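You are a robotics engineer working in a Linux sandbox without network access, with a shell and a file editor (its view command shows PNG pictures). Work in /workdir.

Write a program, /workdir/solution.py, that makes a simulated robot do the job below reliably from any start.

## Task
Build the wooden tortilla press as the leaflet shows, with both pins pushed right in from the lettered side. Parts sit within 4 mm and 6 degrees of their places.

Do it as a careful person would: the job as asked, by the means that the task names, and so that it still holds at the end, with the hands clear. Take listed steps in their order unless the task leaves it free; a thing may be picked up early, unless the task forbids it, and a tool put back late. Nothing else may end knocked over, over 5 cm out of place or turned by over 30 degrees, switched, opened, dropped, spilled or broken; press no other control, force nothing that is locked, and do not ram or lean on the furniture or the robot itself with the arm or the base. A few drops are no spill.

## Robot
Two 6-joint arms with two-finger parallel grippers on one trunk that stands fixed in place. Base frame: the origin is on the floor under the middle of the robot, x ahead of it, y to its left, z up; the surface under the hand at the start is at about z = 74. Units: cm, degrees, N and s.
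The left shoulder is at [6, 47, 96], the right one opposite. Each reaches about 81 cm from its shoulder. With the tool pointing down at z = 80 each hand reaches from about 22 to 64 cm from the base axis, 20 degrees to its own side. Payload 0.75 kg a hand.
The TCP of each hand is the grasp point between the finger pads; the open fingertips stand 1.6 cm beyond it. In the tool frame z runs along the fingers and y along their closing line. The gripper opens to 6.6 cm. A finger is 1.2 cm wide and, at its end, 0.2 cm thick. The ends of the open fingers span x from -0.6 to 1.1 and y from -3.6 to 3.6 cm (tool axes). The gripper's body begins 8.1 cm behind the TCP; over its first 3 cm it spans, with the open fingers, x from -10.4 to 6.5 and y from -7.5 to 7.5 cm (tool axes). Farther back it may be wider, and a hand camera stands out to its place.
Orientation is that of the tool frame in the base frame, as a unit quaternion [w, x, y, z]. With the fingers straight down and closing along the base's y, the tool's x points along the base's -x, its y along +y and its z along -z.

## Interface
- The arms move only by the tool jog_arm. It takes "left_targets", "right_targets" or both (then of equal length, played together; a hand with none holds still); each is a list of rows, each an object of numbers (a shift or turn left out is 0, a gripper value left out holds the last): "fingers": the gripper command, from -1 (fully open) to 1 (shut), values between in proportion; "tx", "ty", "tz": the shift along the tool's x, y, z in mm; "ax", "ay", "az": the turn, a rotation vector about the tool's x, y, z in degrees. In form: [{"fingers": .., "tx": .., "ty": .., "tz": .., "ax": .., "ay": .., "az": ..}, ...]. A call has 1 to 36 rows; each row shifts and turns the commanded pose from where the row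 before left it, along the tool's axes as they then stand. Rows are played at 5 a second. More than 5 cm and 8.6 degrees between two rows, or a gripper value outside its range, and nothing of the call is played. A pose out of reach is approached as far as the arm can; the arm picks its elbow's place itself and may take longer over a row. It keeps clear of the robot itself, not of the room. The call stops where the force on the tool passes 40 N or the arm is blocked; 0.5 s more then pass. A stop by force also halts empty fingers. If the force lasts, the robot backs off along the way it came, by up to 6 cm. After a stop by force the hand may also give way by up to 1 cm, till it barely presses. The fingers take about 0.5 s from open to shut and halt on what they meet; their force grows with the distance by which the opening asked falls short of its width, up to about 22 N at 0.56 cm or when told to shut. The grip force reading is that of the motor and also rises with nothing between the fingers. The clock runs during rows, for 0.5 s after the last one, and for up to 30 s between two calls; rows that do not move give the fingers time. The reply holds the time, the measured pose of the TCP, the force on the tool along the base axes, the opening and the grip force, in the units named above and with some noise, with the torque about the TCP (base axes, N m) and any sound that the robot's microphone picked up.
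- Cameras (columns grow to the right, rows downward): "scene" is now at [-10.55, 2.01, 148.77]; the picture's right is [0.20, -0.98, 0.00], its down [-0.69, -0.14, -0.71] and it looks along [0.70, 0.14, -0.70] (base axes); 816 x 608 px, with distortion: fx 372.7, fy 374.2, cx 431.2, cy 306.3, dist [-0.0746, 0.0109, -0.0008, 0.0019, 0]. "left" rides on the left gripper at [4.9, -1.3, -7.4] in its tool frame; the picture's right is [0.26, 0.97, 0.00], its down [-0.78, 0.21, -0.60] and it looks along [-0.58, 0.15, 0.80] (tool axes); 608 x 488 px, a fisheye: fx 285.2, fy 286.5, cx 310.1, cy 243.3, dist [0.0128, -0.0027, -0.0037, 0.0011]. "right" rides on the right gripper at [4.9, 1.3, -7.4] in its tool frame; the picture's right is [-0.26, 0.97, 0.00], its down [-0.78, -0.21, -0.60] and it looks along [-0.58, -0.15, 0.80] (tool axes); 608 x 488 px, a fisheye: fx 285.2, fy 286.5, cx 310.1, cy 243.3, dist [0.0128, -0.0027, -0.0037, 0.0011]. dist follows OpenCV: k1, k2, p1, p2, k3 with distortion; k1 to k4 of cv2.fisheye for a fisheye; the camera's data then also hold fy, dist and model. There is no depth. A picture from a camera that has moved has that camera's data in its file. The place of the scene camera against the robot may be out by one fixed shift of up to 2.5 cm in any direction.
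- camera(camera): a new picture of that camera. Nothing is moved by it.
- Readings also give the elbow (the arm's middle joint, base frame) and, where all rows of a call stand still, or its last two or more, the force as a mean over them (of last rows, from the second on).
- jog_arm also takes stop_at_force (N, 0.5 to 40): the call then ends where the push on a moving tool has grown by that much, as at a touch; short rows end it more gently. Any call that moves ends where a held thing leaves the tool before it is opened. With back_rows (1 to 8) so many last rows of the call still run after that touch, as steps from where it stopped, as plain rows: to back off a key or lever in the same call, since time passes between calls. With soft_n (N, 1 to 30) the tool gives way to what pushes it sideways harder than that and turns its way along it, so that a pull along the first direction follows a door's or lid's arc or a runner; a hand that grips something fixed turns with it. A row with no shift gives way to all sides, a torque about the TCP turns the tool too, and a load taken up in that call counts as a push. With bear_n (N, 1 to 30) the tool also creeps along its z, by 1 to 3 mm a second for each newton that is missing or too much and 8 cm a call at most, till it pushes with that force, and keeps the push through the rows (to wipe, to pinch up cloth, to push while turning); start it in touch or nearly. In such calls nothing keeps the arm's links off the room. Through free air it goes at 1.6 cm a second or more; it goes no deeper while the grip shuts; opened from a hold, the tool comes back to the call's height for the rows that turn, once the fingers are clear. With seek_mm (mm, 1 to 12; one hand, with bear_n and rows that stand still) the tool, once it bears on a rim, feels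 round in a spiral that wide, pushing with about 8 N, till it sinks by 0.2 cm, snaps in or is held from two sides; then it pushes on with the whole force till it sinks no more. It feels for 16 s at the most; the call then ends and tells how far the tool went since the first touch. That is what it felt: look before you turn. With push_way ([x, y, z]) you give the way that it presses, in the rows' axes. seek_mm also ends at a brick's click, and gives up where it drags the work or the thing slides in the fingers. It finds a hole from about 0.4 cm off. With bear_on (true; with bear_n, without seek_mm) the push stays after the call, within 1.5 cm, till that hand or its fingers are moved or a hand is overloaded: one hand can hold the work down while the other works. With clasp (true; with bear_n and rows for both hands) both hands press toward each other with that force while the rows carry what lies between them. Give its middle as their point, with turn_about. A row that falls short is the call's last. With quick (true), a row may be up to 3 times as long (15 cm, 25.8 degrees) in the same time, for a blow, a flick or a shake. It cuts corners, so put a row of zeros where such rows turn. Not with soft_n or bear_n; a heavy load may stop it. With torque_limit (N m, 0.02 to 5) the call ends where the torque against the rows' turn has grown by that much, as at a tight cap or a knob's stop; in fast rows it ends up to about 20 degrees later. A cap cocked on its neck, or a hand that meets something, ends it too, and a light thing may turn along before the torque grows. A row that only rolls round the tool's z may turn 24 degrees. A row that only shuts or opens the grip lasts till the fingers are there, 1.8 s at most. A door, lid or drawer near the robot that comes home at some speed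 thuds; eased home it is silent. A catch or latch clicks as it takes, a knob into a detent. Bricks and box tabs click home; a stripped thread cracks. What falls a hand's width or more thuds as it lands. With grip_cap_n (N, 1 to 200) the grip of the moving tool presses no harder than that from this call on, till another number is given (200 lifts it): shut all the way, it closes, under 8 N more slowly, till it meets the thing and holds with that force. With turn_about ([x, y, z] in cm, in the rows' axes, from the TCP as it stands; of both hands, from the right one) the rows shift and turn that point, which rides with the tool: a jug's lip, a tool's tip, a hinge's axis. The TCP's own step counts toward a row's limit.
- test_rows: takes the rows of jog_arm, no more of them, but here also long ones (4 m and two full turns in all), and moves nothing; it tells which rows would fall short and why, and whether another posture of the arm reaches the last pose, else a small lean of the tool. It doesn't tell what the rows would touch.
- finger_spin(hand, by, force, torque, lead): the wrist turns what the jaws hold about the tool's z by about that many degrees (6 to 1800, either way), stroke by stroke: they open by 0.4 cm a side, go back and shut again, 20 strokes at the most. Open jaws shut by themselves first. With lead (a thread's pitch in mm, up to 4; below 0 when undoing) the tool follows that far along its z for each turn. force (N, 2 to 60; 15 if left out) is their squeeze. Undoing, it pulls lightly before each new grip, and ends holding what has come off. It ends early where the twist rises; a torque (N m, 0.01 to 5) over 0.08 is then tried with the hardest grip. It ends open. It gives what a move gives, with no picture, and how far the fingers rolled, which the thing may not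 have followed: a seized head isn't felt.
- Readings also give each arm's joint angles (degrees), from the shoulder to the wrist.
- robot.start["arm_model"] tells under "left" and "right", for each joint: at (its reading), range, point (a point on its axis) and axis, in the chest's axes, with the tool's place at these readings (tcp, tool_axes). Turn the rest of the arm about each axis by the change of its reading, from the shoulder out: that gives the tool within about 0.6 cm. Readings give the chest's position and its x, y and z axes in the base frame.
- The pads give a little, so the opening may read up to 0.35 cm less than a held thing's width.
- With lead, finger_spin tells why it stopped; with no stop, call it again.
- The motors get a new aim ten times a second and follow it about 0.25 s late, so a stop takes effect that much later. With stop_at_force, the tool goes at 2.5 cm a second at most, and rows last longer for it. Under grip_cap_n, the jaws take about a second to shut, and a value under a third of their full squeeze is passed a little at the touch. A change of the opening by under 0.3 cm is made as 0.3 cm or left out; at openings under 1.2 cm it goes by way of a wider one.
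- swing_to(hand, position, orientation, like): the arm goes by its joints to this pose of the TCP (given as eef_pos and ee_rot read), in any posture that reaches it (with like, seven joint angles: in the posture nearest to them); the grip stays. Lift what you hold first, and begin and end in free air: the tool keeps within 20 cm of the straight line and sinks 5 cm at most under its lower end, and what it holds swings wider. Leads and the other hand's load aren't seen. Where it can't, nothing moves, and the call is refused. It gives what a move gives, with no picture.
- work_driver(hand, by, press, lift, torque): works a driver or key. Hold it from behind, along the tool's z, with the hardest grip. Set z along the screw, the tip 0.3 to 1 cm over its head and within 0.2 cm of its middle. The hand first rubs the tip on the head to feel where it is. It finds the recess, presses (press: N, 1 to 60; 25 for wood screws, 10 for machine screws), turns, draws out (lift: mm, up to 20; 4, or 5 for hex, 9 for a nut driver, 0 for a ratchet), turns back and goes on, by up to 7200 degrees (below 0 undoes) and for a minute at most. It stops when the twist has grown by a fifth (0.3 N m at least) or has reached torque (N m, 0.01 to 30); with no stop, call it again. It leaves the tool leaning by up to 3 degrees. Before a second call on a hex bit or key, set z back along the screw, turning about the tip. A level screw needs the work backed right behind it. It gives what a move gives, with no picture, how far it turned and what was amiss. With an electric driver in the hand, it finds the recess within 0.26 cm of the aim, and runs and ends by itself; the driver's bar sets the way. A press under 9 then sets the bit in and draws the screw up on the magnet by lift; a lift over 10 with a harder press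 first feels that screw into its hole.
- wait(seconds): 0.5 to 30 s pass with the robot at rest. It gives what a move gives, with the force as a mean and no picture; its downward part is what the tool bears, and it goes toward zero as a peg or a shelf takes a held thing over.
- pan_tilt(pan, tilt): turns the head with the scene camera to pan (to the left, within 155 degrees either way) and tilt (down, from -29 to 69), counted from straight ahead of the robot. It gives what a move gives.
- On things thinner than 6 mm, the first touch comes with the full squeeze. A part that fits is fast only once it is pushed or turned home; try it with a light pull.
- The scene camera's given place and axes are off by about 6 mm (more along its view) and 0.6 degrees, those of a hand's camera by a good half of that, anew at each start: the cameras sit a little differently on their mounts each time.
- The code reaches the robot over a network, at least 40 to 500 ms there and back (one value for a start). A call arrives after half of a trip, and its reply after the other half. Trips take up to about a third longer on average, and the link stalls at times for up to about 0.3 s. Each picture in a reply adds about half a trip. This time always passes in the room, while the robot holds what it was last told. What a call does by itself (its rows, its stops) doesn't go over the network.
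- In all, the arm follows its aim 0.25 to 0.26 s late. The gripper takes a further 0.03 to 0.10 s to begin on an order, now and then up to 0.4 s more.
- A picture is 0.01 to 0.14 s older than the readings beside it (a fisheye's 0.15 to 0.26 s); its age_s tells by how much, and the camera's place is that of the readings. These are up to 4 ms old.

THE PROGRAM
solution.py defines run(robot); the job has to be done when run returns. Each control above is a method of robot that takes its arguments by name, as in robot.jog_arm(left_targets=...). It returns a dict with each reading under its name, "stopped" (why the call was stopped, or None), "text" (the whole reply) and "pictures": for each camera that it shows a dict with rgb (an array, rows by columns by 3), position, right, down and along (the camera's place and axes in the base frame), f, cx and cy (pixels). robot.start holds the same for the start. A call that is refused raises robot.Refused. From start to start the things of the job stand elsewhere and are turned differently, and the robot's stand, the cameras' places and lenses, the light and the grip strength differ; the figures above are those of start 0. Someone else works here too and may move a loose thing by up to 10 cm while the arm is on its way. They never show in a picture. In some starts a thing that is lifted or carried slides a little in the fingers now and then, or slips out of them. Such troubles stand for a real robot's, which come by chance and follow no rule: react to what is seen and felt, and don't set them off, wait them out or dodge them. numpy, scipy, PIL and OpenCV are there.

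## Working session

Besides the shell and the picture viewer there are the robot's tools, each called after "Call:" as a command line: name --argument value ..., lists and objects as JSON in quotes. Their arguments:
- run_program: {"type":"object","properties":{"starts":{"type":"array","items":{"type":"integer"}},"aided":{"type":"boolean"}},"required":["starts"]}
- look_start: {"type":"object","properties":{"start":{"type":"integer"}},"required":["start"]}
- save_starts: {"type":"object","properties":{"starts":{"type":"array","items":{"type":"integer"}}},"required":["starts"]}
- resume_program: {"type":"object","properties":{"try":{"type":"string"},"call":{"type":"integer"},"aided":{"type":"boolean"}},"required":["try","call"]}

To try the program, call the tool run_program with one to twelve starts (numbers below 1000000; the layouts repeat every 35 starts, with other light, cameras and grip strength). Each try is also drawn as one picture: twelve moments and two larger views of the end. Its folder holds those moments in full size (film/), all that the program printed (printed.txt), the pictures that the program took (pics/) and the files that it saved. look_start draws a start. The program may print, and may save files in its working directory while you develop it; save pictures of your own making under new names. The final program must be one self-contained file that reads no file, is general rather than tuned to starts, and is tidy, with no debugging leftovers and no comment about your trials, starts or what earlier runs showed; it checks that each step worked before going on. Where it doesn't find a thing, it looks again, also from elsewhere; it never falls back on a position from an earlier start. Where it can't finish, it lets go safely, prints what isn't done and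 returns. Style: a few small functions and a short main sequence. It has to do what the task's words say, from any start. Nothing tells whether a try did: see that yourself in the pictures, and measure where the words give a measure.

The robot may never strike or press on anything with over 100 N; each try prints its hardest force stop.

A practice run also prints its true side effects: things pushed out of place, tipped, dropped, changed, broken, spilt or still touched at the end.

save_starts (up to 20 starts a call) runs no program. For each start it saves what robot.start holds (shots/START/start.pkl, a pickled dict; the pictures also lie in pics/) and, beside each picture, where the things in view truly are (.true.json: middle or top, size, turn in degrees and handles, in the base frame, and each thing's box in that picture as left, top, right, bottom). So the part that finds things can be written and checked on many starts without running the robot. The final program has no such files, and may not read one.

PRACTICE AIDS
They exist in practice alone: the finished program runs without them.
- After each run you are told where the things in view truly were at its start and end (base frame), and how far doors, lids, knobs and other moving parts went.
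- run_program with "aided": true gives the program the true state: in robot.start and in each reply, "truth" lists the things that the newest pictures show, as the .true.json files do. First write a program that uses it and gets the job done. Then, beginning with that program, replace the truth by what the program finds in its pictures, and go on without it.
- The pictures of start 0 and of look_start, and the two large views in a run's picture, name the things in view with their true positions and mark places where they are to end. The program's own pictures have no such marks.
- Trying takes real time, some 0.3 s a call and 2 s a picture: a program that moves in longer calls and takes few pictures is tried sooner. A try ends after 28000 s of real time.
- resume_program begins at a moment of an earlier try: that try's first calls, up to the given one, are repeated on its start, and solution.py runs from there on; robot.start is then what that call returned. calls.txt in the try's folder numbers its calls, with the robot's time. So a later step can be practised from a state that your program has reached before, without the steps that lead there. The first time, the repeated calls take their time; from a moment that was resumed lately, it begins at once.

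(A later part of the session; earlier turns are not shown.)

```bash
cd /workdir && cat src/a_geom.py src/b_vision.py
```

```text
"""Builds the wooden tortilla press: posts, plate, pin, lever, pin.

The parts are found by their colours and outlines, and a Kalman filter keeps their places
together with the errors of the arms and cameras. Units are cm and degrees; a pose is a
4 x 4 matrix, and most functions also take stacks of poses.
"""
import itertools

import cv2
import numpy as np
from numpy.linalg import inv, norm
from scipy.ndimage import grey_erosion
from scipy.spatial.distance import cdist
from scipy.spatial.transform import Rotation

TABLE = 74.0
OPEN = 6.6


class Trouble(Exception):
    """A step did not go as planned."""


# ---------------------------------------------------------------- poses

def unit(v):
    return v / (norm(v, axis=-1, keepdims=True) + 1e-12)


def pose(at=(0, 0, 0), turn=(0, 0, 0)):
    at, turn = np.broadcast_arrays(np.array(at, float), np.array(turn, float))
    T = np.zeros(at.shape[:-1] + (4, 4))
    turned = Rotation.from_rotvec(turn.reshape(-1, 3).copy(), degrees=True)
    T[..., :3, :3] = turned.as_matrix().reshape(at.shape + (3,))
    T[..., :3, 3], T[..., 3, 3] = at, 1
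    return T


def pose6(v):
    return pose(v[..., :3], v[..., 3:])


def six(T):
    """Shift and rotation vector of a pose."""
    turn = Rotation.from_matrix(T[..., :3, :3].reshape(-1, 3, 3)).as_rotvec(degrees=True)
    return np.concatenate([T[..., :3, 3], turn.reshape(T.shape[:-2] + (3,))], -1)


def about(axis, degrees):
    return pose(turn=np.multiply.outer(degrees, np.eye(3)["xyz".index(axis)]))


def on_table(x, y, yaw):
    return pose(np.stack(np.broadcast_arrays(x, y, TABLE), -1)) @ about("z", yaw)


def heading(T):
    return np.degrees(np.arctan2(T[..., 1, 0], T[..., 0, 0]))


def flat(T):
    return on_table(T[0, 3], T[1, 3], heading(T))


def put(T, points):
    return np.asarray(points, float) @ np.swapaxes(T[..., :3, :3], -1, -2) + T[..., None, :3, 3]


def between(A, B):
    """Poses along the straight way from A to B."""
    step = six(inv(A) @ B)
    count = int(max(norm(step[:3]), norm(step[3:]) / 5)) + 1
    return A @ pose6(np.outer(np.arange(1, count + 1) / count, step))


def grid(*axes):
    return np.stack(np.meshgrid(*axes, indexing="ij"), -1).reshape(-1, len(axes))


# ---------------------------------------------------------------- shapes

def loft(x0, x1, near, far=None):
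    """A convex piece between two (y, z) sections."""
    return np.array([[(x0, *p) for p in near], [(x1, *p) for p in (near if far is None else far)]], float)


def box(x0, x1, y0, y1, z0, z1):
    return loft(x0, x1, [(y0, z0), (y1, z0), (y1, z1), (y0, z1)])


def disc(radius, z=0.0, corners=20):
    angle = np.arange(corners) * 2 * np.pi / corners
    return np.c_[radius * np.cos(angle), z + radius * np.sin(angle)]


def lathe(*profile):
    """Round pieces along x, from (x, radius) pairs."""
    return [loft(x0, x1, disc(r0), disc(r1)) for (x0, r0), (x1, r1) in zip(profile, profile[1:])]


def bore(x, z, half_width):
    """The two rims of a pin hole."""
    return [(np.array([(x + a, s * half_width, b) for a, b in disc(0.69, z, 16)]), np.array([0.0, s, 0]))
            for s in (-1, 1)]


class Shape:
    """A solid of convex pieces, with points spread along its edges."""
    SHARP, ROUND, RIM = range(3)

    def __init__(self, tone, pieces, rims=(), bevel=0.0, step=0.35, smooth=False):
        self.tone, self.bevel, self.smooth = tone, bevel, smooth
        self.pieces = [p.reshape(-1, 3) for p in pieces]
        self.corners = np.vstack(self.pieces)
        self.middle = (self.corners.min(0) + self.corners.max(0)) / 2
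        self.planes = np.tile([0, 0, 0, -1.0], (len(pieces), max(p.shape[1] for p in pieces) + 2, 1))
        edges = [(a, b, out, out, self.RIM) for rim, out in rims for a, b in zip(rim, np.roll(rim, -1, 0))]
        for planes, (A, B) in zip(self.planes, pieces):
            n, A2, B2 = len(A), np.roll(A, -1, 0), np.roll(B, -1, 0)
            caps = [np.cross(C[1] - C[0], C[2] - C[0]) for C in (A, B)]
            out, on = unit(np.vstack([np.cross(A2 - A, B - A), *caps])), np.vstack([A, A[0], B[0]])
            out *= np.sign(((on - (A + B).mean(0) / 2) * out).sum(1))[:, None]
            planes[:n + 2] = np.c_[out, -(out * on).sum(1)]
            for i in range(n):
                edges += [(A[i], A2[i], out[i], out[n], self.SHARP), (B[i], B2[i], out[i], out[n + 1], self.SHARP),
                          (A[i], B[i], out[(i - 1) % n], out[i], self.ROUND if n > 8 else self.SHARP)]
        self.spread_points(edges, step)

    def spread_points(self, edges, step):
        """Samples the edges and drops the seams between pieces."""
        counts = [max(1, round(norm(e[1] - e[0]) / step)) for e in edges]
        a, b, face1, face2, kind = (np.repeat(v, counts, 0) for v in map(np.array, zip(*edges)))
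        points = a + (b - a) * np.concatenate([(np.arange(c) + 0.5) / c for c in counts])[:, None]
        along = unit(b - a)
        fill = np.mean([self.inside(points + 0.02 * (np.cos(t) * face1 + np.sin(t) * np.cross(along, face1)))
                        for t in (np.arange(24) + 0.5) * np.pi / 12], 0)
        keep = (kind == self.RIM) | np.where(kind == self.ROUND, fill < 0.55, (abs(fill - 0.5) > 0.1) & (fill < 0.9))
        self.points, self.along, self.face1, self.face2, self.kind, self.hollow = (
            v[keep] for v in (points, along, face1, face2, kind, fill > 0.55))

    def inside(self, points):
        return ((self.planes[..., :3] @ points.T + self.planes[..., 3:]).max(1) < 0).any(0)

    def hides(self, eye, points, shrink=0.02):
        """Which points lie behind the solid, seen from the eye."""
        rate = self.planes[..., :3] @ (points - eye).T
        rate = np.where(abs(rate) < 1e-9, 1e-9, rate)
        t = -(self.planes[..., :3] @ eye + self.planes[..., 3] + shrink)[..., None] / rate
        return (np.where(rate < 0, t, 0).max(1).clip(0) < np.where(rate > 0, t, 1).min(1).clip(None, 1)).any(0)

    def seen(self, eye):
        """The edge points that the eye sees: places, directions, outward ways, and which are on the contour."""
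        ray = unit(eye - self.points)
        lit1, lit2 = (self.face1 * ray).sum(1), (self.face2 * ray).sum(1)
        sharp, contour = self.kind == self.SHARP, (lit1 * lit2 < 0) & ~self.hollow
        ok = np.where(self.kind == self.ROUND, contour, np.maximum(lit1, lit2) > 0.12) | self.hollow & sharp
        ok[ok] = ~self.hides(eye, self.points[ok])
        corner = (self.face1 + self.face2) / (1 + (self.face1 * self.face2).sum(1))[:, None]
        out = unit(np.cross(self.along, ray))
        out *= np.where((corner * out).sum(1) < 0, -1, 1)[:, None]
        if self.smooth:
            ok[ok] = ~self.hides(eye, eye + 3 * (self.points + 0.04 * out - eye)[ok], 0)
        rounding = (np.where(contour[:, None], out, unit(corner)) - corner) * (sharp & ~self.hollow)[:, None]
        return (self.points + self.bevel * rounding)[ok], self.along[ok], out[ok], contour[ok]


def base_shape():
    pieces = [box(-12, 12, -8.5, 8.5, 0, 1.2), box(-8.2, 8.2, -8.5, 8.5, 1.2, 2.8)]
    for x0, x1 in (-12, -8.2), (8.2, 12):
        pieces.append(loft(x0, x1, [(-1.45, 1.2), (1.45, 1.2), (1.95, 2.8), (-1.95, 2.8)]))
        pieces += [loft(x0, x1, [(s * 4.85, 1.2), (s * 8.5, 1.2), (s * 8.5, 2.8), (s * 4.35, 2.8)]) for s in (-1, 1)]
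    return Shape("dark", pieces)


def post_shape(height):
    foot = loft(-1.6, 1.6, [(-1.6, 0), (1.6, 0), (1.1, 1.6), (-1.1, 1.6)])
    return Shape("light", [foot, box(-1.6, 1.6, -1.1, 1.1, 1.6, height)], bore(0, height - 2, 1.1), 0.04, 0.25)


def finger_shape(opening, sections):
    """Both fingers in the tool frame, from sections (z, x from, x to, thickness)."""
    pieces = []
    for s in -1, 1:
        rings = [[(x, s * (opening / 2 + y), z) for x, y in ((x0, 0), (x1, 0), (x1, thick), (x0, thick))]
                 for z, x0, x1, thick in sections]
        pieces += [np.array(pair) for pair in zip(rings, rings[1:])]
    return Shape("black", pieces, step=0.25)


FINGER = [(1.58, -0.11, 0.89, 0.09), (-2, -0.73, 1.83, 0.92), (-4, -1.2, 2.6, 3.6), (-8, -2, 2.6, 3.6)]
GRIPPER = Shape("black", [box(-4, 6.5, -7.5, 7.5, -12, -7), box(-4, 4, -4, 4, -24, -12)], step=9)
SHAPES = {
    "base": base_shape(),
    "short post": post_shape(7.3),
    "tall post": post_shape(10.1),
    "plate": Shape("dark", [box(-8, 8, -8, 8, 0, 2.2), box(-11.4, 6, -1.95, 1.95, 2.2, 5.2)],
                   bore(-9.8, 3.7, 1.95), 0.12),
    "lever": Shape("light", [box(-5.8, 12.95, -1.95, 1.95, 0, 2.6), loft(-12.95, -5.8, disc(1.14, 1.3))],
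                   bore(11.35, 1.3, 1.95), 0.03),
    "pin": Shape("dark", lathe((-2.3, 0.85), (-2.05, 1.1), (-0.3, 1.1), (0, 0.8))
                 + lathe((0, 0.6), (8.3, 0.6), (9, 0.28)), step=0.25, smooth=True),
    "pin rest": Shape("light", [box(-5.5, 5.5, -3, 3, 0, 1.6)]),
    "leaflet": Shape("grey", [np.array([[(x, y, z) for x, z in ((0, 0), (0.3, 0), (13.7, 26.5), (13.4, 26.5))]
                                         for y in (-21, 21)], float)], step=1),
}
RESTS = {kind: [np.eye(4)] for kind in SHAPES} | {
    "lever": [np.eye(4), pose((0, 1.3, 1.95), (90, 0, 0))],
    "pin": [pose((0, 0, 2.2)), pose((0, 0, 1.1), (0, 3.4, 0))],
    **{kind: [np.eye(4), pose((0, 0, 1.6), (0, 90, 0)), pose((0, 0, 1.6), (90 + tilt, 0, 0))]
       for kind, tilt in (("short post", 3.9), ("tall post", 2.8))}}
MASS = {"plate": 0.46, "lever": 0.14, "tall post": 0.045, "short post": 0.035, "pin": 0.015}


# ---------------------------------------------------------------- pictures

def sample(image, pixels):
    count = pixels.size // 2
    rows = np.resize(pixels.astype(np.float32), (count // 512 + 1, 512, 2))
    values = cv2.remap(image, rows, None, cv2.INTER_LINEAR, borderMode=cv2.BORDER_REPLICATE)
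    return values.reshape(-1, *image.shape[2:])[:count].reshape(pixels.shape[:-1] + image.shape[2:])


def step_up(x):
    return 0.5 + 0.5 * np.tanh(x)


class Picture:
    """A picture with its lens, and maps of the tones that the things have against the table's colour."""

    def __init__(self, data, table_colour=None):
        self.data, self.size = data, np.array(data["rgb"].shape[1::-1])
        self.pose = pose(data["position"])
        self.pose[:3, :3] = Rotation.from_matrix(np.c_[data["right"], data["down"], data["along"]]).as_matrix()
        rgb = cv2.GaussianBlur(data["rgb"].astype(np.float32), (0, 0), 0.6)
        self.colours = rgb @ np.float32([[1 / 3, 2, 0], [1 / 3, -2, 2], [1 / 3, 0, -2]])
        logs = np.log(cv2.GaussianBlur(rgb, (0, 0), 0.6) + 4) @ np.float32([[1, 0, 0], [-1, 1, 1], [0, -1, 0]])
        self.table_colour = self.find_table_colour(logs) if table_colour is None else table_colour
        red, yellow, bright = np.moveaxis(logs - self.table_colour, -1, 0)
        wood, dark = step_up((red + yellow - 0.24) / 0.08), step_up((red - yellow - 0.06) / 0.06)
        grey = (1 - wood) * step_up((red + yellow + 0.3) / 0.04) * step_up((bright + 0.9) / 0.1)
        paper, black = step_up((-red - yellow - 0.08) / 0.03), step_up((-bright - 1.1) / 0.2)
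        self.tones = {"dark": wood * np.maximum(dark, black), "light": wood * (1 - dark),
                      "grey": grey * (0.7 + 0.3 * paper), "black": (1 - wood) * black}

    def find_table_colour(self, logs):
        points = put(inv(self.pose), grid(np.arange(36, 64), np.arange(-35, 45), [TABLE]))
        values = sample(logs, self.pixels(points[self.shows(points)]))
        return np.median(values[values[:, 2] > np.percentile(values[:, 2], 65)], 0)

    def pixels(self, points):
        """Where points (camera frame) lie in the picture."""
        k, (x, y, z) = self.data["dist"], np.moveaxis(points, -1, 0)
        if self.data["model"] == "fisheye":
            r = np.hypot(x, y) + 1e-9
            angle = np.arctan2(r, z)
            scale = angle * np.polyval([*k[3::-1], 1], angle ** 2) / r
            u, v = x * scale, y * scale
        else:
            x, y = x / z, y / z
            r2 = x * x + y * y
            scale = np.polyval([k[4], k[1], k[0], 1], r2) + 2 * (k[2] * y + k[3] * x)
            u, v = x * scale + k[3] * r2, y * scale + k[2] * r2
        return np.stack([u * self.data["f"] + self.data["cx"], v * self.data["fy"] + self.data["cy"]], -1)

    def shows(self, points, others=()):
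        """Which points are in the picture and not behind the other (shape, pose) pairs."""
        pixels = self.pixels(points)
        ok = ((pixels > 4) & (pixels < self.size - 5)).all(-1) & (points[..., 2] > 0.5 * norm(points, axis=-1))
        for shape, T in others:
            ok[ok] = ~shape.hides(inv(T)[:3, 3], put(inv(T), points[ok]), -0.1)
        return ok

    def outline(self, shape, T, others):
        """The visible edge points of a shape at T: pixels, normals, and pixels moved per cm and degree."""
        points, along, _, contour = shape.seen(inv(T)[:3, 3])
        ok = self.shows(put(T, points), others)
        if shape.tone == "black":
            ok &= contour & (points[:, 2] > FINGER[1][0] + 0.05)
        points, along = points[ok], along[ok]
        pixels = self.pixels(put(T, points))
        rates = np.stack([self.pixels(put(T, points + 1e-3 * e)) - pixels for e in np.eye(3)], -1) / 1e-3
        normals = unit(np.einsum("nij,nj->ni", rates, along))[:, ::-1] * (1, -1)
        shift = np.einsum("ni,nij->nj", normals, rates)
        return pixels, normals, np.c_[shift, np.radians(np.cross(points, shift))]

    def edges_near(self, pixels, normals, reach):
        """Offsets and strengths of the colour steps along each normal."""
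        steps = np.arange(-reach - 1, reach + 1.01, 0.5)
        line, side = pixels[:, None] + steps[:, None] * normals[:, None], normals[:, None, ::-1] * (1.2, -1.2)
        colours = sum(sample(self.colours, line + s * side) for s in (-1, 0, 1)) / 3
        slope = norm(colours[:, 2:] - colours[:, :-2], axis=2)
        a, b, c = slope[:, :-2], slope[:, 1:-1], slope[:, 2:]
        strength = np.clip(b / (0.15 * colours[:, 2:-2, 0] + 4) - 0.15, 0, 1) ** 1.5
        return steps[2:-2] + 0.25 * np.clip((a - c) / (a - 2 * b + c - 1e-6), -1, 1), strength * (b > a) * (b >= c)

    def blank(self, shape, T):
        """Takes a thing that is known off the map of its tone."""
        for piece in shape.pieces:
            corners = cv2.convexHull(np.int32(self.pixels(put(T, piece)).round()))
            cv2.fillConvexPoly(self.tones[shape.tone], corners, 0)

    def contrast(self, shape, poses, others=(), band=4.0):
        """For poses near the first one: how well the shape's tone ends at its contour (1 at best)."""
        eye = inv(poses[0])[:3, 3]
        points, _, out, contour = shape.seen(eye)
        out = out * band / self.data["f"] * norm(points - eye, axis=1)[:, None]
        ok = contour & self.shows(put(poses[0], points), others)
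        ok[ok] = ~shape.hides(eye, (eye + 3 * (points + out - eye))[ok])
        ok = np.flatnonzero(ok)[::ok.sum() // 70 + 1]
        if len(ok) < 6:
            return np.zeros(len(poses))
        inner, outer = (sample(self.tones[shape.tone], self.pixels(put(poses, (points + s * out)[ok])))
                        for s in (-1, 1))
        return (inner - outer).mean(1)


def snap(picture, shape, T, prior, others, error, spreads):
    """Draws a shape's edges onto the picture's. Gives the score, the error of T and its covariance."""
    weight = inv(prior)
    for spread in spreads:
        pixels, normals, rates = picture.outline(shape, T @ pose6(error), others)
        if len(pixels) < 15:
            return 0.0, error, prior
        offsets, strengths = picture.edges_near(pixels, normals, int(2.5 * spread + 1))
        step = np.zeros(6)
        for _ in range(5):
            misses = offsets - (rates @ step)[:, None]
            shares = strengths * np.exp(-0.5 * (misses / spread) ** 2)
            shares /= shares.sum(1, keepdims=True) + 0.05
            information = rates.T @ (rates * shares.sum(1)[:, None]) / (2 * spread ** 2) + weight
            pull = rates.T @ (shares * misses).sum(1) / (2 * spread ** 2) - weight @ (error + step)
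            step += np.linalg.solve(information, pull)
        error = six(pose6(error) @ pose6(step))
    return shares.sum(1).mean() - 0.002 * error @ weight @ error, error, inv(information)


def fit(picture, shape, T, prior, others=(), wide=True):
    """The best match of a shape that is expected at T (camera frame) with this covariance."""
    rates = picture.outline(shape, T, others)[2]
    doubt = np.sqrt(np.einsum("ni,ij,nj->", rates, prior, rates) / max(len(rates), 1))
    seeds = np.zeros((1, 6))
    if wide and doubt > 3.5:
        random, root = np.random.default_rng(0), np.linalg.cholesky(prior).T
        for scale, band, keep in (1.2, 6, 40), (0.3, 4, 20), (0.1, 3, 4):
            draws = seeds[random.integers(len(seeds), size=1500)] + scale * random.normal(size=(1500, 6)) @ root
            scores = picture.contrast(shape, T @ pose6(np.vstack([np.zeros(6), draws])), others, band)[1:]
            seeds = draws[np.argsort(0.003 * ((draws @ inv(root)) ** 2).sum(1) - scores)[:keep]]
        seeds = np.vstack([np.zeros(6), seeds])
    tries = [snap(picture, shape, T, prior, others, seed, spreads) for i, seed in enumerate(seeds)
             for spreads in ((2.5, 1.5, 1), (6, 4, 2.5, 1.5, 1))[:2 if i < 2 else 1]]
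    return snap(picture, shape, T, prior, others, max(tries, key=lambda t: t[0])[1], (1, 0.8))
```

```bash
cd /workdir && cat src/c_world.py src/d_arm.py
```

```text
# ---------------------------------------------------------------- what is where

class Belief:
    """A Kalman filter over small errors, six numbers to a block."""

    def __init__(self):
        self.x, self.P = np.zeros(0), np.zeros((0, 0))

    def block(self, sigma):
        self.x, self.P = np.pad(self.x, (0, 6)), np.pad(self.P, (0, 6))
        block = slice(len(self.x) - 6, len(self.x))
        self.loosen(block, sigma)
        return block

    def loosen(self, block, sigma):
        self.P[block, block] += np.diag(np.square(sigma))

    def fade(self, block, sigma, keep=0.0):
        """Forgets all but a share of what is known about a block."""
        self.x[block] *= keep
        self.P[block] *= keep
        self.P[:, block] *= keep
        self.loosen(block, np.multiply(sigma, np.sqrt(1 - keep ** 2)))

    def expect(self, pose_of):
        """A pose that depends on the state, its Jacobian and its covariance."""
        T = pose_of(self.x)
        J = six(inv(T) @ pose_of(self.x + 1e-3 * np.eye(len(self.x)))).T / 1e-3
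        return T, J, J @ self.P @ J.T + np.diag(np.square([0.02] * 3 + [0.1] * 3))

    def learn(self, J, prior, error, covariance):
        gain = self.P @ J.T @ inv(prior)
        self.x += gain @ error
        self.P += gain @ (covariance - prior) @ gain.T


def lying(shift, turn):
    """The doubt about a thing that rests on a level surface."""
    return np.array([shift, shift, 0.03, 0.15, 0.15, turn])


class Thing:
    """A thing that is on the table, on another thing or in a hand."""

    def __init__(self, belief, kind):
        self.belief, self.kind, self.shape = belief, kind, SHAPES[kind]
        self.block = belief.block(np.zeros(6))
        self.carrier = self.anchor = self.pivot = None
        self.lost = True

    def settle(self, T, sigma, carrier=None, pivot=None):
        """Takes the thing to be at T; its doubt is about the pivot, in the carrier's axes."""
        self.carrier, self.anchor = carrier, T if carrier is None else inv(carrier.pose()) @ T
        self.pivot = pose(self.anchor[:3, 3] if pivot is None else pivot)
        self.belief.fade(self.block, sigma)
        self.lost = False

    def loosen(self, sigma):
        self.belief.loosen(self.block, sigma)

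    def pose(self, x=None):
        x = self.belief.x if x is None else x
        T = self.pivot @ pose6(x[..., self.block]) @ inv(self.pivot) @ self.anchor
        return T if self.carrier is None else self.carrier.pose(x) @ T

    def pieces(self):
        """The room that the thing takes up, as convex pieces."""
        steps = [box(0.5 * z - 0.5, 20, -21, 21, 0, z).reshape(-1, 3) for z in np.arange(1.5, 28, 1.5)]
        T = self.pose()
        return [put(T, piece) for piece in (steps if self.kind == "leaflet" else self.shape.pieces)]


class View:
    """A picture in which things can be measured; eye_of gives the camera's pose for a state."""

    def __init__(self, world, picture, eye_of, screens=()):
        self.world, self.picture, self.eye_of, self.screens = world, picture, eye_of, list(screens)
        dbg.view(self)  #D

    def eye(self):
        return self.eye_of(self.world.belief.x)

    def others(self, *without):
        to_eye = inv(self.eye())
        return self.screens + [(t.shape, to_eye @ t.pose()) for t in self.world.known() if t not in without]

    def share_seen(self, thing):
        T = inv(self.eye()) @ thing.pose()
        return self.picture.shows(put(T, thing.shape.seen(inv(T)[:3, 3])[0]), self.others(thing)).mean()

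    def measure(self, thing, doubt=np.zeros(6), enough=0.7, wide=True):
        """Fits a thing near where it is expected, allowing for some more doubt; learns from a good fit."""
        belief, before = self.world.belief, self.world.belief.P.copy()
        thing.loosen(doubt)
        T, J, prior = belief.expect(lambda x: inv(self.eye_of(x)) @ thing.pose(x))
        score, error, covariance = fit(self.picture, thing.shape, T, prior, self.others(thing), wide)
        dbg.fitted(self, thing, T, error, covariance, score, enough)  #D
        if score < enough:
            belief.P = before
            return False
        belief.learn(J, prior, error, covariance)
        return True


class Relief:
    """A height map of convex pieces on the table, widened by a margin."""
    CELL, CORNER, CELLS = 0.25, np.array([0, -90]), (440, 720)
    PLATFORM = box(0, 18.5, -89, 89, 0, 83).reshape(-1, 3)

    def __init__(self, pieces, margin):
        self.map = np.full(self.CELLS, TABLE, np.float32)
        for piece in sorted([self.PLATFORM, *pieces], key=lambda p: p[:, 2].max()):
            hull = cv2.convexHull(np.int32((piece[:, :2] - self.CORNER) / self.CELL)[:, ::-1].copy())
            cv2.fillConvexPoly(self.map, hull, piece[:, 2].max() + margin / 2)
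        size = 2 * round(margin / self.CELL) + 1
        self.map = cv2.dilate(self.map, cv2.getStructuringElement(cv2.MORPH_ELLIPSE, (size, size)))

    def height(self, points):
        cells = np.clip(np.int32((points[..., :2] - self.CORNER) / self.CELL), 0, np.subtract(self.CELLS, 1))
        return self.map[cells[..., 0], cells[..., 1]]

    def gap(self, poses, points):
        """How far the lowest of the points stays above the map, for each pose."""
        points = put(poses, points)
        return (points[..., 2] - self.height(points)).min(-1)


# ---------------------------------------------------------------- arms

UPPER, FORE, HAND, BEND = 30.6, 30.0, 20.0, 11.23
LIMITS = np.array([[-170, -80, 12, -170, 5, -173], [170, 81, 160, 170, 124, 173]])
DOWN = about("y", 180)


def forward(side, q):
    """The tool's pose for waist, shoulder, elbow, roll, pitch and spin."""
    T = pose((6, 47 * side, 96))
    for length, axis, angle in zip((0, 0, UPPER, FORE, 0, HAND), "zyyzyz", np.moveaxis(q, -1, 0)):
        T = T @ pose((0, 0, length)) @ about(axis, angle)
    return T


def backward(side, T):
    """The joints for a tool pose; the elbow is straight where the pose is out of reach."""
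    x, y, z = np.moveaxis(T[..., :3, 3] - HAND * T[..., :3, 2] - (6, 47 * side, 96), -1, 0)
    elbow = np.arccos(np.clip((x * x + y * y + z * z - UPPER ** 2 - FORE ** 2) / (2 * UPPER * FORE), -1, 1))
    shoulder = np.arctan2(np.hypot(x, y), z) - np.arctan2(FORE * np.sin(elbow), UPPER + FORE * np.cos(elbow))
    waist, shoulder, elbow = np.degrees([np.arctan2(y, x), shoulder, elbow])
    R = about("y", -shoulder - elbow) @ about("z", -waist) @ T
    wrist = [np.arctan2(R[..., 1, 2], R[..., 0, 2]), np.arccos(R[..., 2, 2].clip(-1, 1)),
             np.arctan2(R[..., 2, 1], -R[..., 2, 0])]
    return np.stack([waist, shoulder, elbow, *np.degrees(wrist)], -1)


def radii(q):
    """How far out the elbow, the wrist and the tool are."""
    _, shoulder, elbow, roll, pitch, _ = np.radians(np.moveaxis(q, -1, 0))
    hand = np.sin(shoulder + elbow) * np.cos(pitch) + np.cos(shoulder + elbow) * np.sin(pitch) * np.cos(roll)
    return np.cumsum([UPPER * np.sin(shoulder), FORE * np.sin(shoulder + elbow), HAND * hand], 0)


def strain(q, mass=0.0):
    """A cost that grows toward the limits of the joints and of the shoulder's strength, and is infinite beyond."""
    elbow, wrist, tool = radii(q)
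    moment = 0.9 * (elbow + wrist) + (0.4 + mass) * tool
    room = np.stack([q[..., 2] - 14, 150 - q[..., 2], 80 - q[..., 1], 110 - abs(q[..., 3]),
                     q[..., 4] - 12, 118 - q[..., 4], 168 - abs(q[..., 5]), 1.3 * (122 - moment)], -1)
    return np.where(room.min(-1) > 0, (np.clip(1 - room / 22, 0, 1) ** 2).sum(-1), np.inf)


def hand_points(opening):
    """Points on the outside of the gripper, in the tool frame."""
    fingers = [(x, s * (opening / 2 + y), z) for s in (-1, 1) for z in np.linspace(1.6, -8, 9)
               for x in (0.17 * z - 0.4, 0.4, 1.3 - 0.25 * max(z, -5)) for y in (0, min(1.1 - 0.55 * z, 3.8))]
    body = grid(np.linspace(-10.4, 6.5, 9), np.linspace(-7.5, 7.5, 8), [-8.1])
    back = grid([-10.4, -2, 6.5], [-7.5, -2.5, 2.5, 7.5], [-11.1, -14])
    return np.vstack([fingers, body, back])


class Arm:
    """One arm with its camera. Poses are the true ones, as far as the filter knows them."""
    SLACK = np.array([0.15, 0.15, 0.15, 0.45, 0.45, 0.45])

    def __init__(self, world, name):
        self.world, self.robot, self.belief, self.name = world, world.robot, world.belief, name
        self.side = 1 if name == "left" else -1
        self.offsets = self.belief.block([1, 0.8, 0.85, 2.4, 1.7, 2.2])
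        self.slack = self.belief.block(self.SLACK)
        self.drift, self.bias, self.load = np.zeros(6), np.zeros((2, 6)), None
        self.mass, self.origin = 0.0, None
        self.read(self.robot.start)
        self.aim, self.unsure = self.q - self.lag(self.q), True
        self.find_mount(Picture(self.robot.start["pictures"][name]))

    def read(self, reply):
        q = np.array(reply[self.name + "_joint angles"])[[0, 1, 3, 4, 5, 6]]
        q = q * [-self.side, 1, 1, -self.side, 1, -self.side] + [0, BEND, -BEND, 0, 0, 0]
        places = forward(self.side, q + np.vstack([np.zeros(6), 0.1 * np.eye(6)]))[:, :3, 3]
        J = (places[1:] - places[0]).T / 0.1
        self.q = q + J.T @ np.linalg.solve(J @ J.T + 0.2 * np.eye(3), reply[self.name + "_eef_pos"] - places[0])
        self.opening = reply[self.name + "_gripper_width"]

    def find_mount(self, picture):
        """Finds the camera's place on the gripper from the fingertips in a picture."""
        self.table_colour = picture.table_colour
        T = inv(picture.pose) @ forward(self.side, self.q)
        prior = np.diag(np.square([0.3, 0.3, 0.4, 0.05, 0.05, 0.05]))
        score, error, _ = fit(picture, finger_shape(self.opening, FINGER[:2]), T, prior)
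        dbg.log(self.name, "mount", score, error)  #D
        self.mount = inv(T @ pose(error[:3] * (score > 0.7)))

    def pose(self, x=None):
        x = self.belief.x if x is None else x
        return forward(self.side, self.q + x[..., self.offsets]) @ pose6(x[..., self.slack])

    def joints(self, T):
        """The readings at which the tool is at T."""
        return backward(self.side, T @ inv(pose6(self.belief.x[self.slack]))) - self.belief.x[self.offsets]

    def other(self):
        return self.world.arms[self.side > 0]

    def solids(self, T):
        """What the hand hides things with, at the tool pose T."""
        return [(finger_shape(min(self.opening + 0.55, OPEN), FINGER), T), (GRIPPER, T)]

    def look(self):
        picture = Picture(dbg.truth(self.robot.camera(camera=self.name))["pictures"][self.name], self.table_colour)
        other = self.other().solids(inv(self.pose() @ self.mount) @ self.other().pose())
        return View(self.world, picture, lambda x: self.pose(x) @ self.mount, self.solids(inv(self.mount))[:1] + other)

    def lag(self, q):
        """Reading less command of each joint: friction and sag, for the way in which it last went."""
        upper, fore = np.sin(np.radians([q[1], q[1] + q[2]]))
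        rising = [-0.12, -0.1 + 0.36 * upper + 0.22 * fore, 0.15, -0.15, -0.17, -0.1] + self.bias[1]
        falling = [0.13, 0.22 + 1.44 * upper + 0.96 * fore, 0.68, 0.12, 0.27, 0.1] + self.bias[0]
        elbow, _, tool = radii(q)
        sag = self.mass * np.array([0, 0.045 * tool, 0.05 * (tool - elbow), 0, 0, 0])
        return falling + (rising - falling) * (self.drift + 1) / 2 + sag

    def play(self, rows):
        for start in range(0, len(rows), 36):
            reply = self.robot.jog_arm(**{self.name + "_targets": rows[start:start + 36]})
            before = self.q
            self.read(reply)
            self.belief.fade(self.slack, self.SLACK, 0.93 * np.exp(-abs(self.q - before).max() / 25))
            dbg.moved(self, reply)  #D
            if reply["stopped"]:
                self.aim, self.unsure = self.q, True
                raise Trouble(f"the {self.name} arm was stopped: {reply['stopped']}")

    def follow(self, way, speed, free=True):
        """Goes through these joint readings, at most speed cm a row, and makes up for the joints' lag."""
        way = np.vstack([self.q, way.clip(*LIMITS)])
        tools = forward(self.side, way)
        steps = six(inv(tools[:-1]) @ tools[1:])
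        lengths = np.maximum(norm(steps[:, :3], axis=1), abs(np.diff(way, axis=0)).max(1) / 2) + 1e-6
        marks = np.r_[0, np.cumsum(lengths)]
        ramp = np.arange(1, int(marks[-1] / speed + 0.7 * min(marks[-1], 4)) + 2)
        pace = np.cumsum(np.minimum(np.minimum(ramp, ramp[::-1]), 3))
        rows, last = [], self.q
        for q in np.array([np.interp(pace / pace[-1] * marks[-1], marks, joint) for joint in way.T]).T:
            self.drift = np.clip(self.drift + (q - last) / 0.08, -1, 1)
            last, before, self.aim = q, forward(self.side, self.aim), q - self.lag(q)
            step = six(inv(before) @ forward(self.side, self.aim))
            parts = int(max(norm(step[:3]) / 4.8, norm(step[3:]) / 8.3)) + 1
            stops = before @ pose6(np.outer(np.arange(parts + 1) / parts, step))
            rows += [dict(zip(("tx", "ty", "tz", "ax", "ay", "az"), map(float, row * (10, 10, 10, 1, 1, 1))))
                     for row in six(inv(stops[:-1]) @ stops[1:])]
        self.play(rows + [{"tx": 0.0}])
        dbg.followed(self, last, free)  #D
        if abs(self.q - last).max() > 6:
            self.unsure = True
            raise Trouble(f"the {self.name} arm did not get there")
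        if free:
            self.bias += np.array([self.drift == -1, self.drift == 1]) * 0.4 * np.clip(self.q - last, -1, 1)

    def slide(self, T, speed=1.0, free=True):
        """A straight move."""
        self.follow(self.joints(between(self.pose(), T)), speed, free)

    def reach(self, T, within=0.12, point=(0, 0, 0), tries=5):
        """A straight move, repeated till a point of the tool is this near its place."""
        for _ in range(tries):
            self.slide(T)
            miss = norm(put(T, [point]) - put(self.pose(), [point]))
            dbg.log("    reach", miss)  #D
            if miss < within:
                return

    def hull(self):
        """Points on the gripper and on what it holds."""
        points = hand_points(self.opening)
        if self.load is None:
            return points
        shape = self.load.shape
        return np.vstack([points, put(inv(self.pose()) @ self.load.pose(), [*shape.points[::6], *shape.corners])])

    def travel(self, T):
        """Goes up, over whatever stands in the way, and down to T."""
        here, hull, relief = self.pose(), self.hull(), self.world.relief(1.5, self.load)
        for level in np.arange(min(here[2, 3], T[2, 3]), 120, 1.5):
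            up, down = (self.joints(between(P, pose((0, 0, max(level - P[2, 3], 0))) @ P)) for P in (here, T))
            across = np.linspace(up[-1], down[-1], 40).clip(*LIMITS)
            if relief.gap(forward(self.side, across + self.belief.x[self.offsets]), hull).min() > 1:
                break
        self.follow(np.vstack([up, across, down[::-1], self.joints(T)]), 3.5 if self.load is None else 2.5)

    def grip(self, opening):
        self.play([{"fingers": float(np.clip(1 - 2 * opening / OPEN, -1, 1))}, {"tx": 0.0}])

    def holds(self):
        """Whether the load is still between the fingers."""
        if self.load:
            self.grip(0)
        return self.load is not None and self.opening > 1.5

    def park(self):
        """Goes out of the way; a swing there also makes the commanded pose known."""
        T = pose((30, 55 * self.side, 105)) @ DOWN
        if norm(self.pose()[:3, 3] - T[:3, 3]) > 4:
            self.travel(T)
        if self.unsure:
            aim = forward(self.side, self.aim)
            turn = np.roll(Rotation.from_matrix(aim[:3, :3]).as_quat(), 1)
            self.read(self.robot.swing_to(hand=self.name, position=aim[:3, 3].tolist(), orientation=turn.tolist()))
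            self.bias[:], self.unsure = 0, False
```

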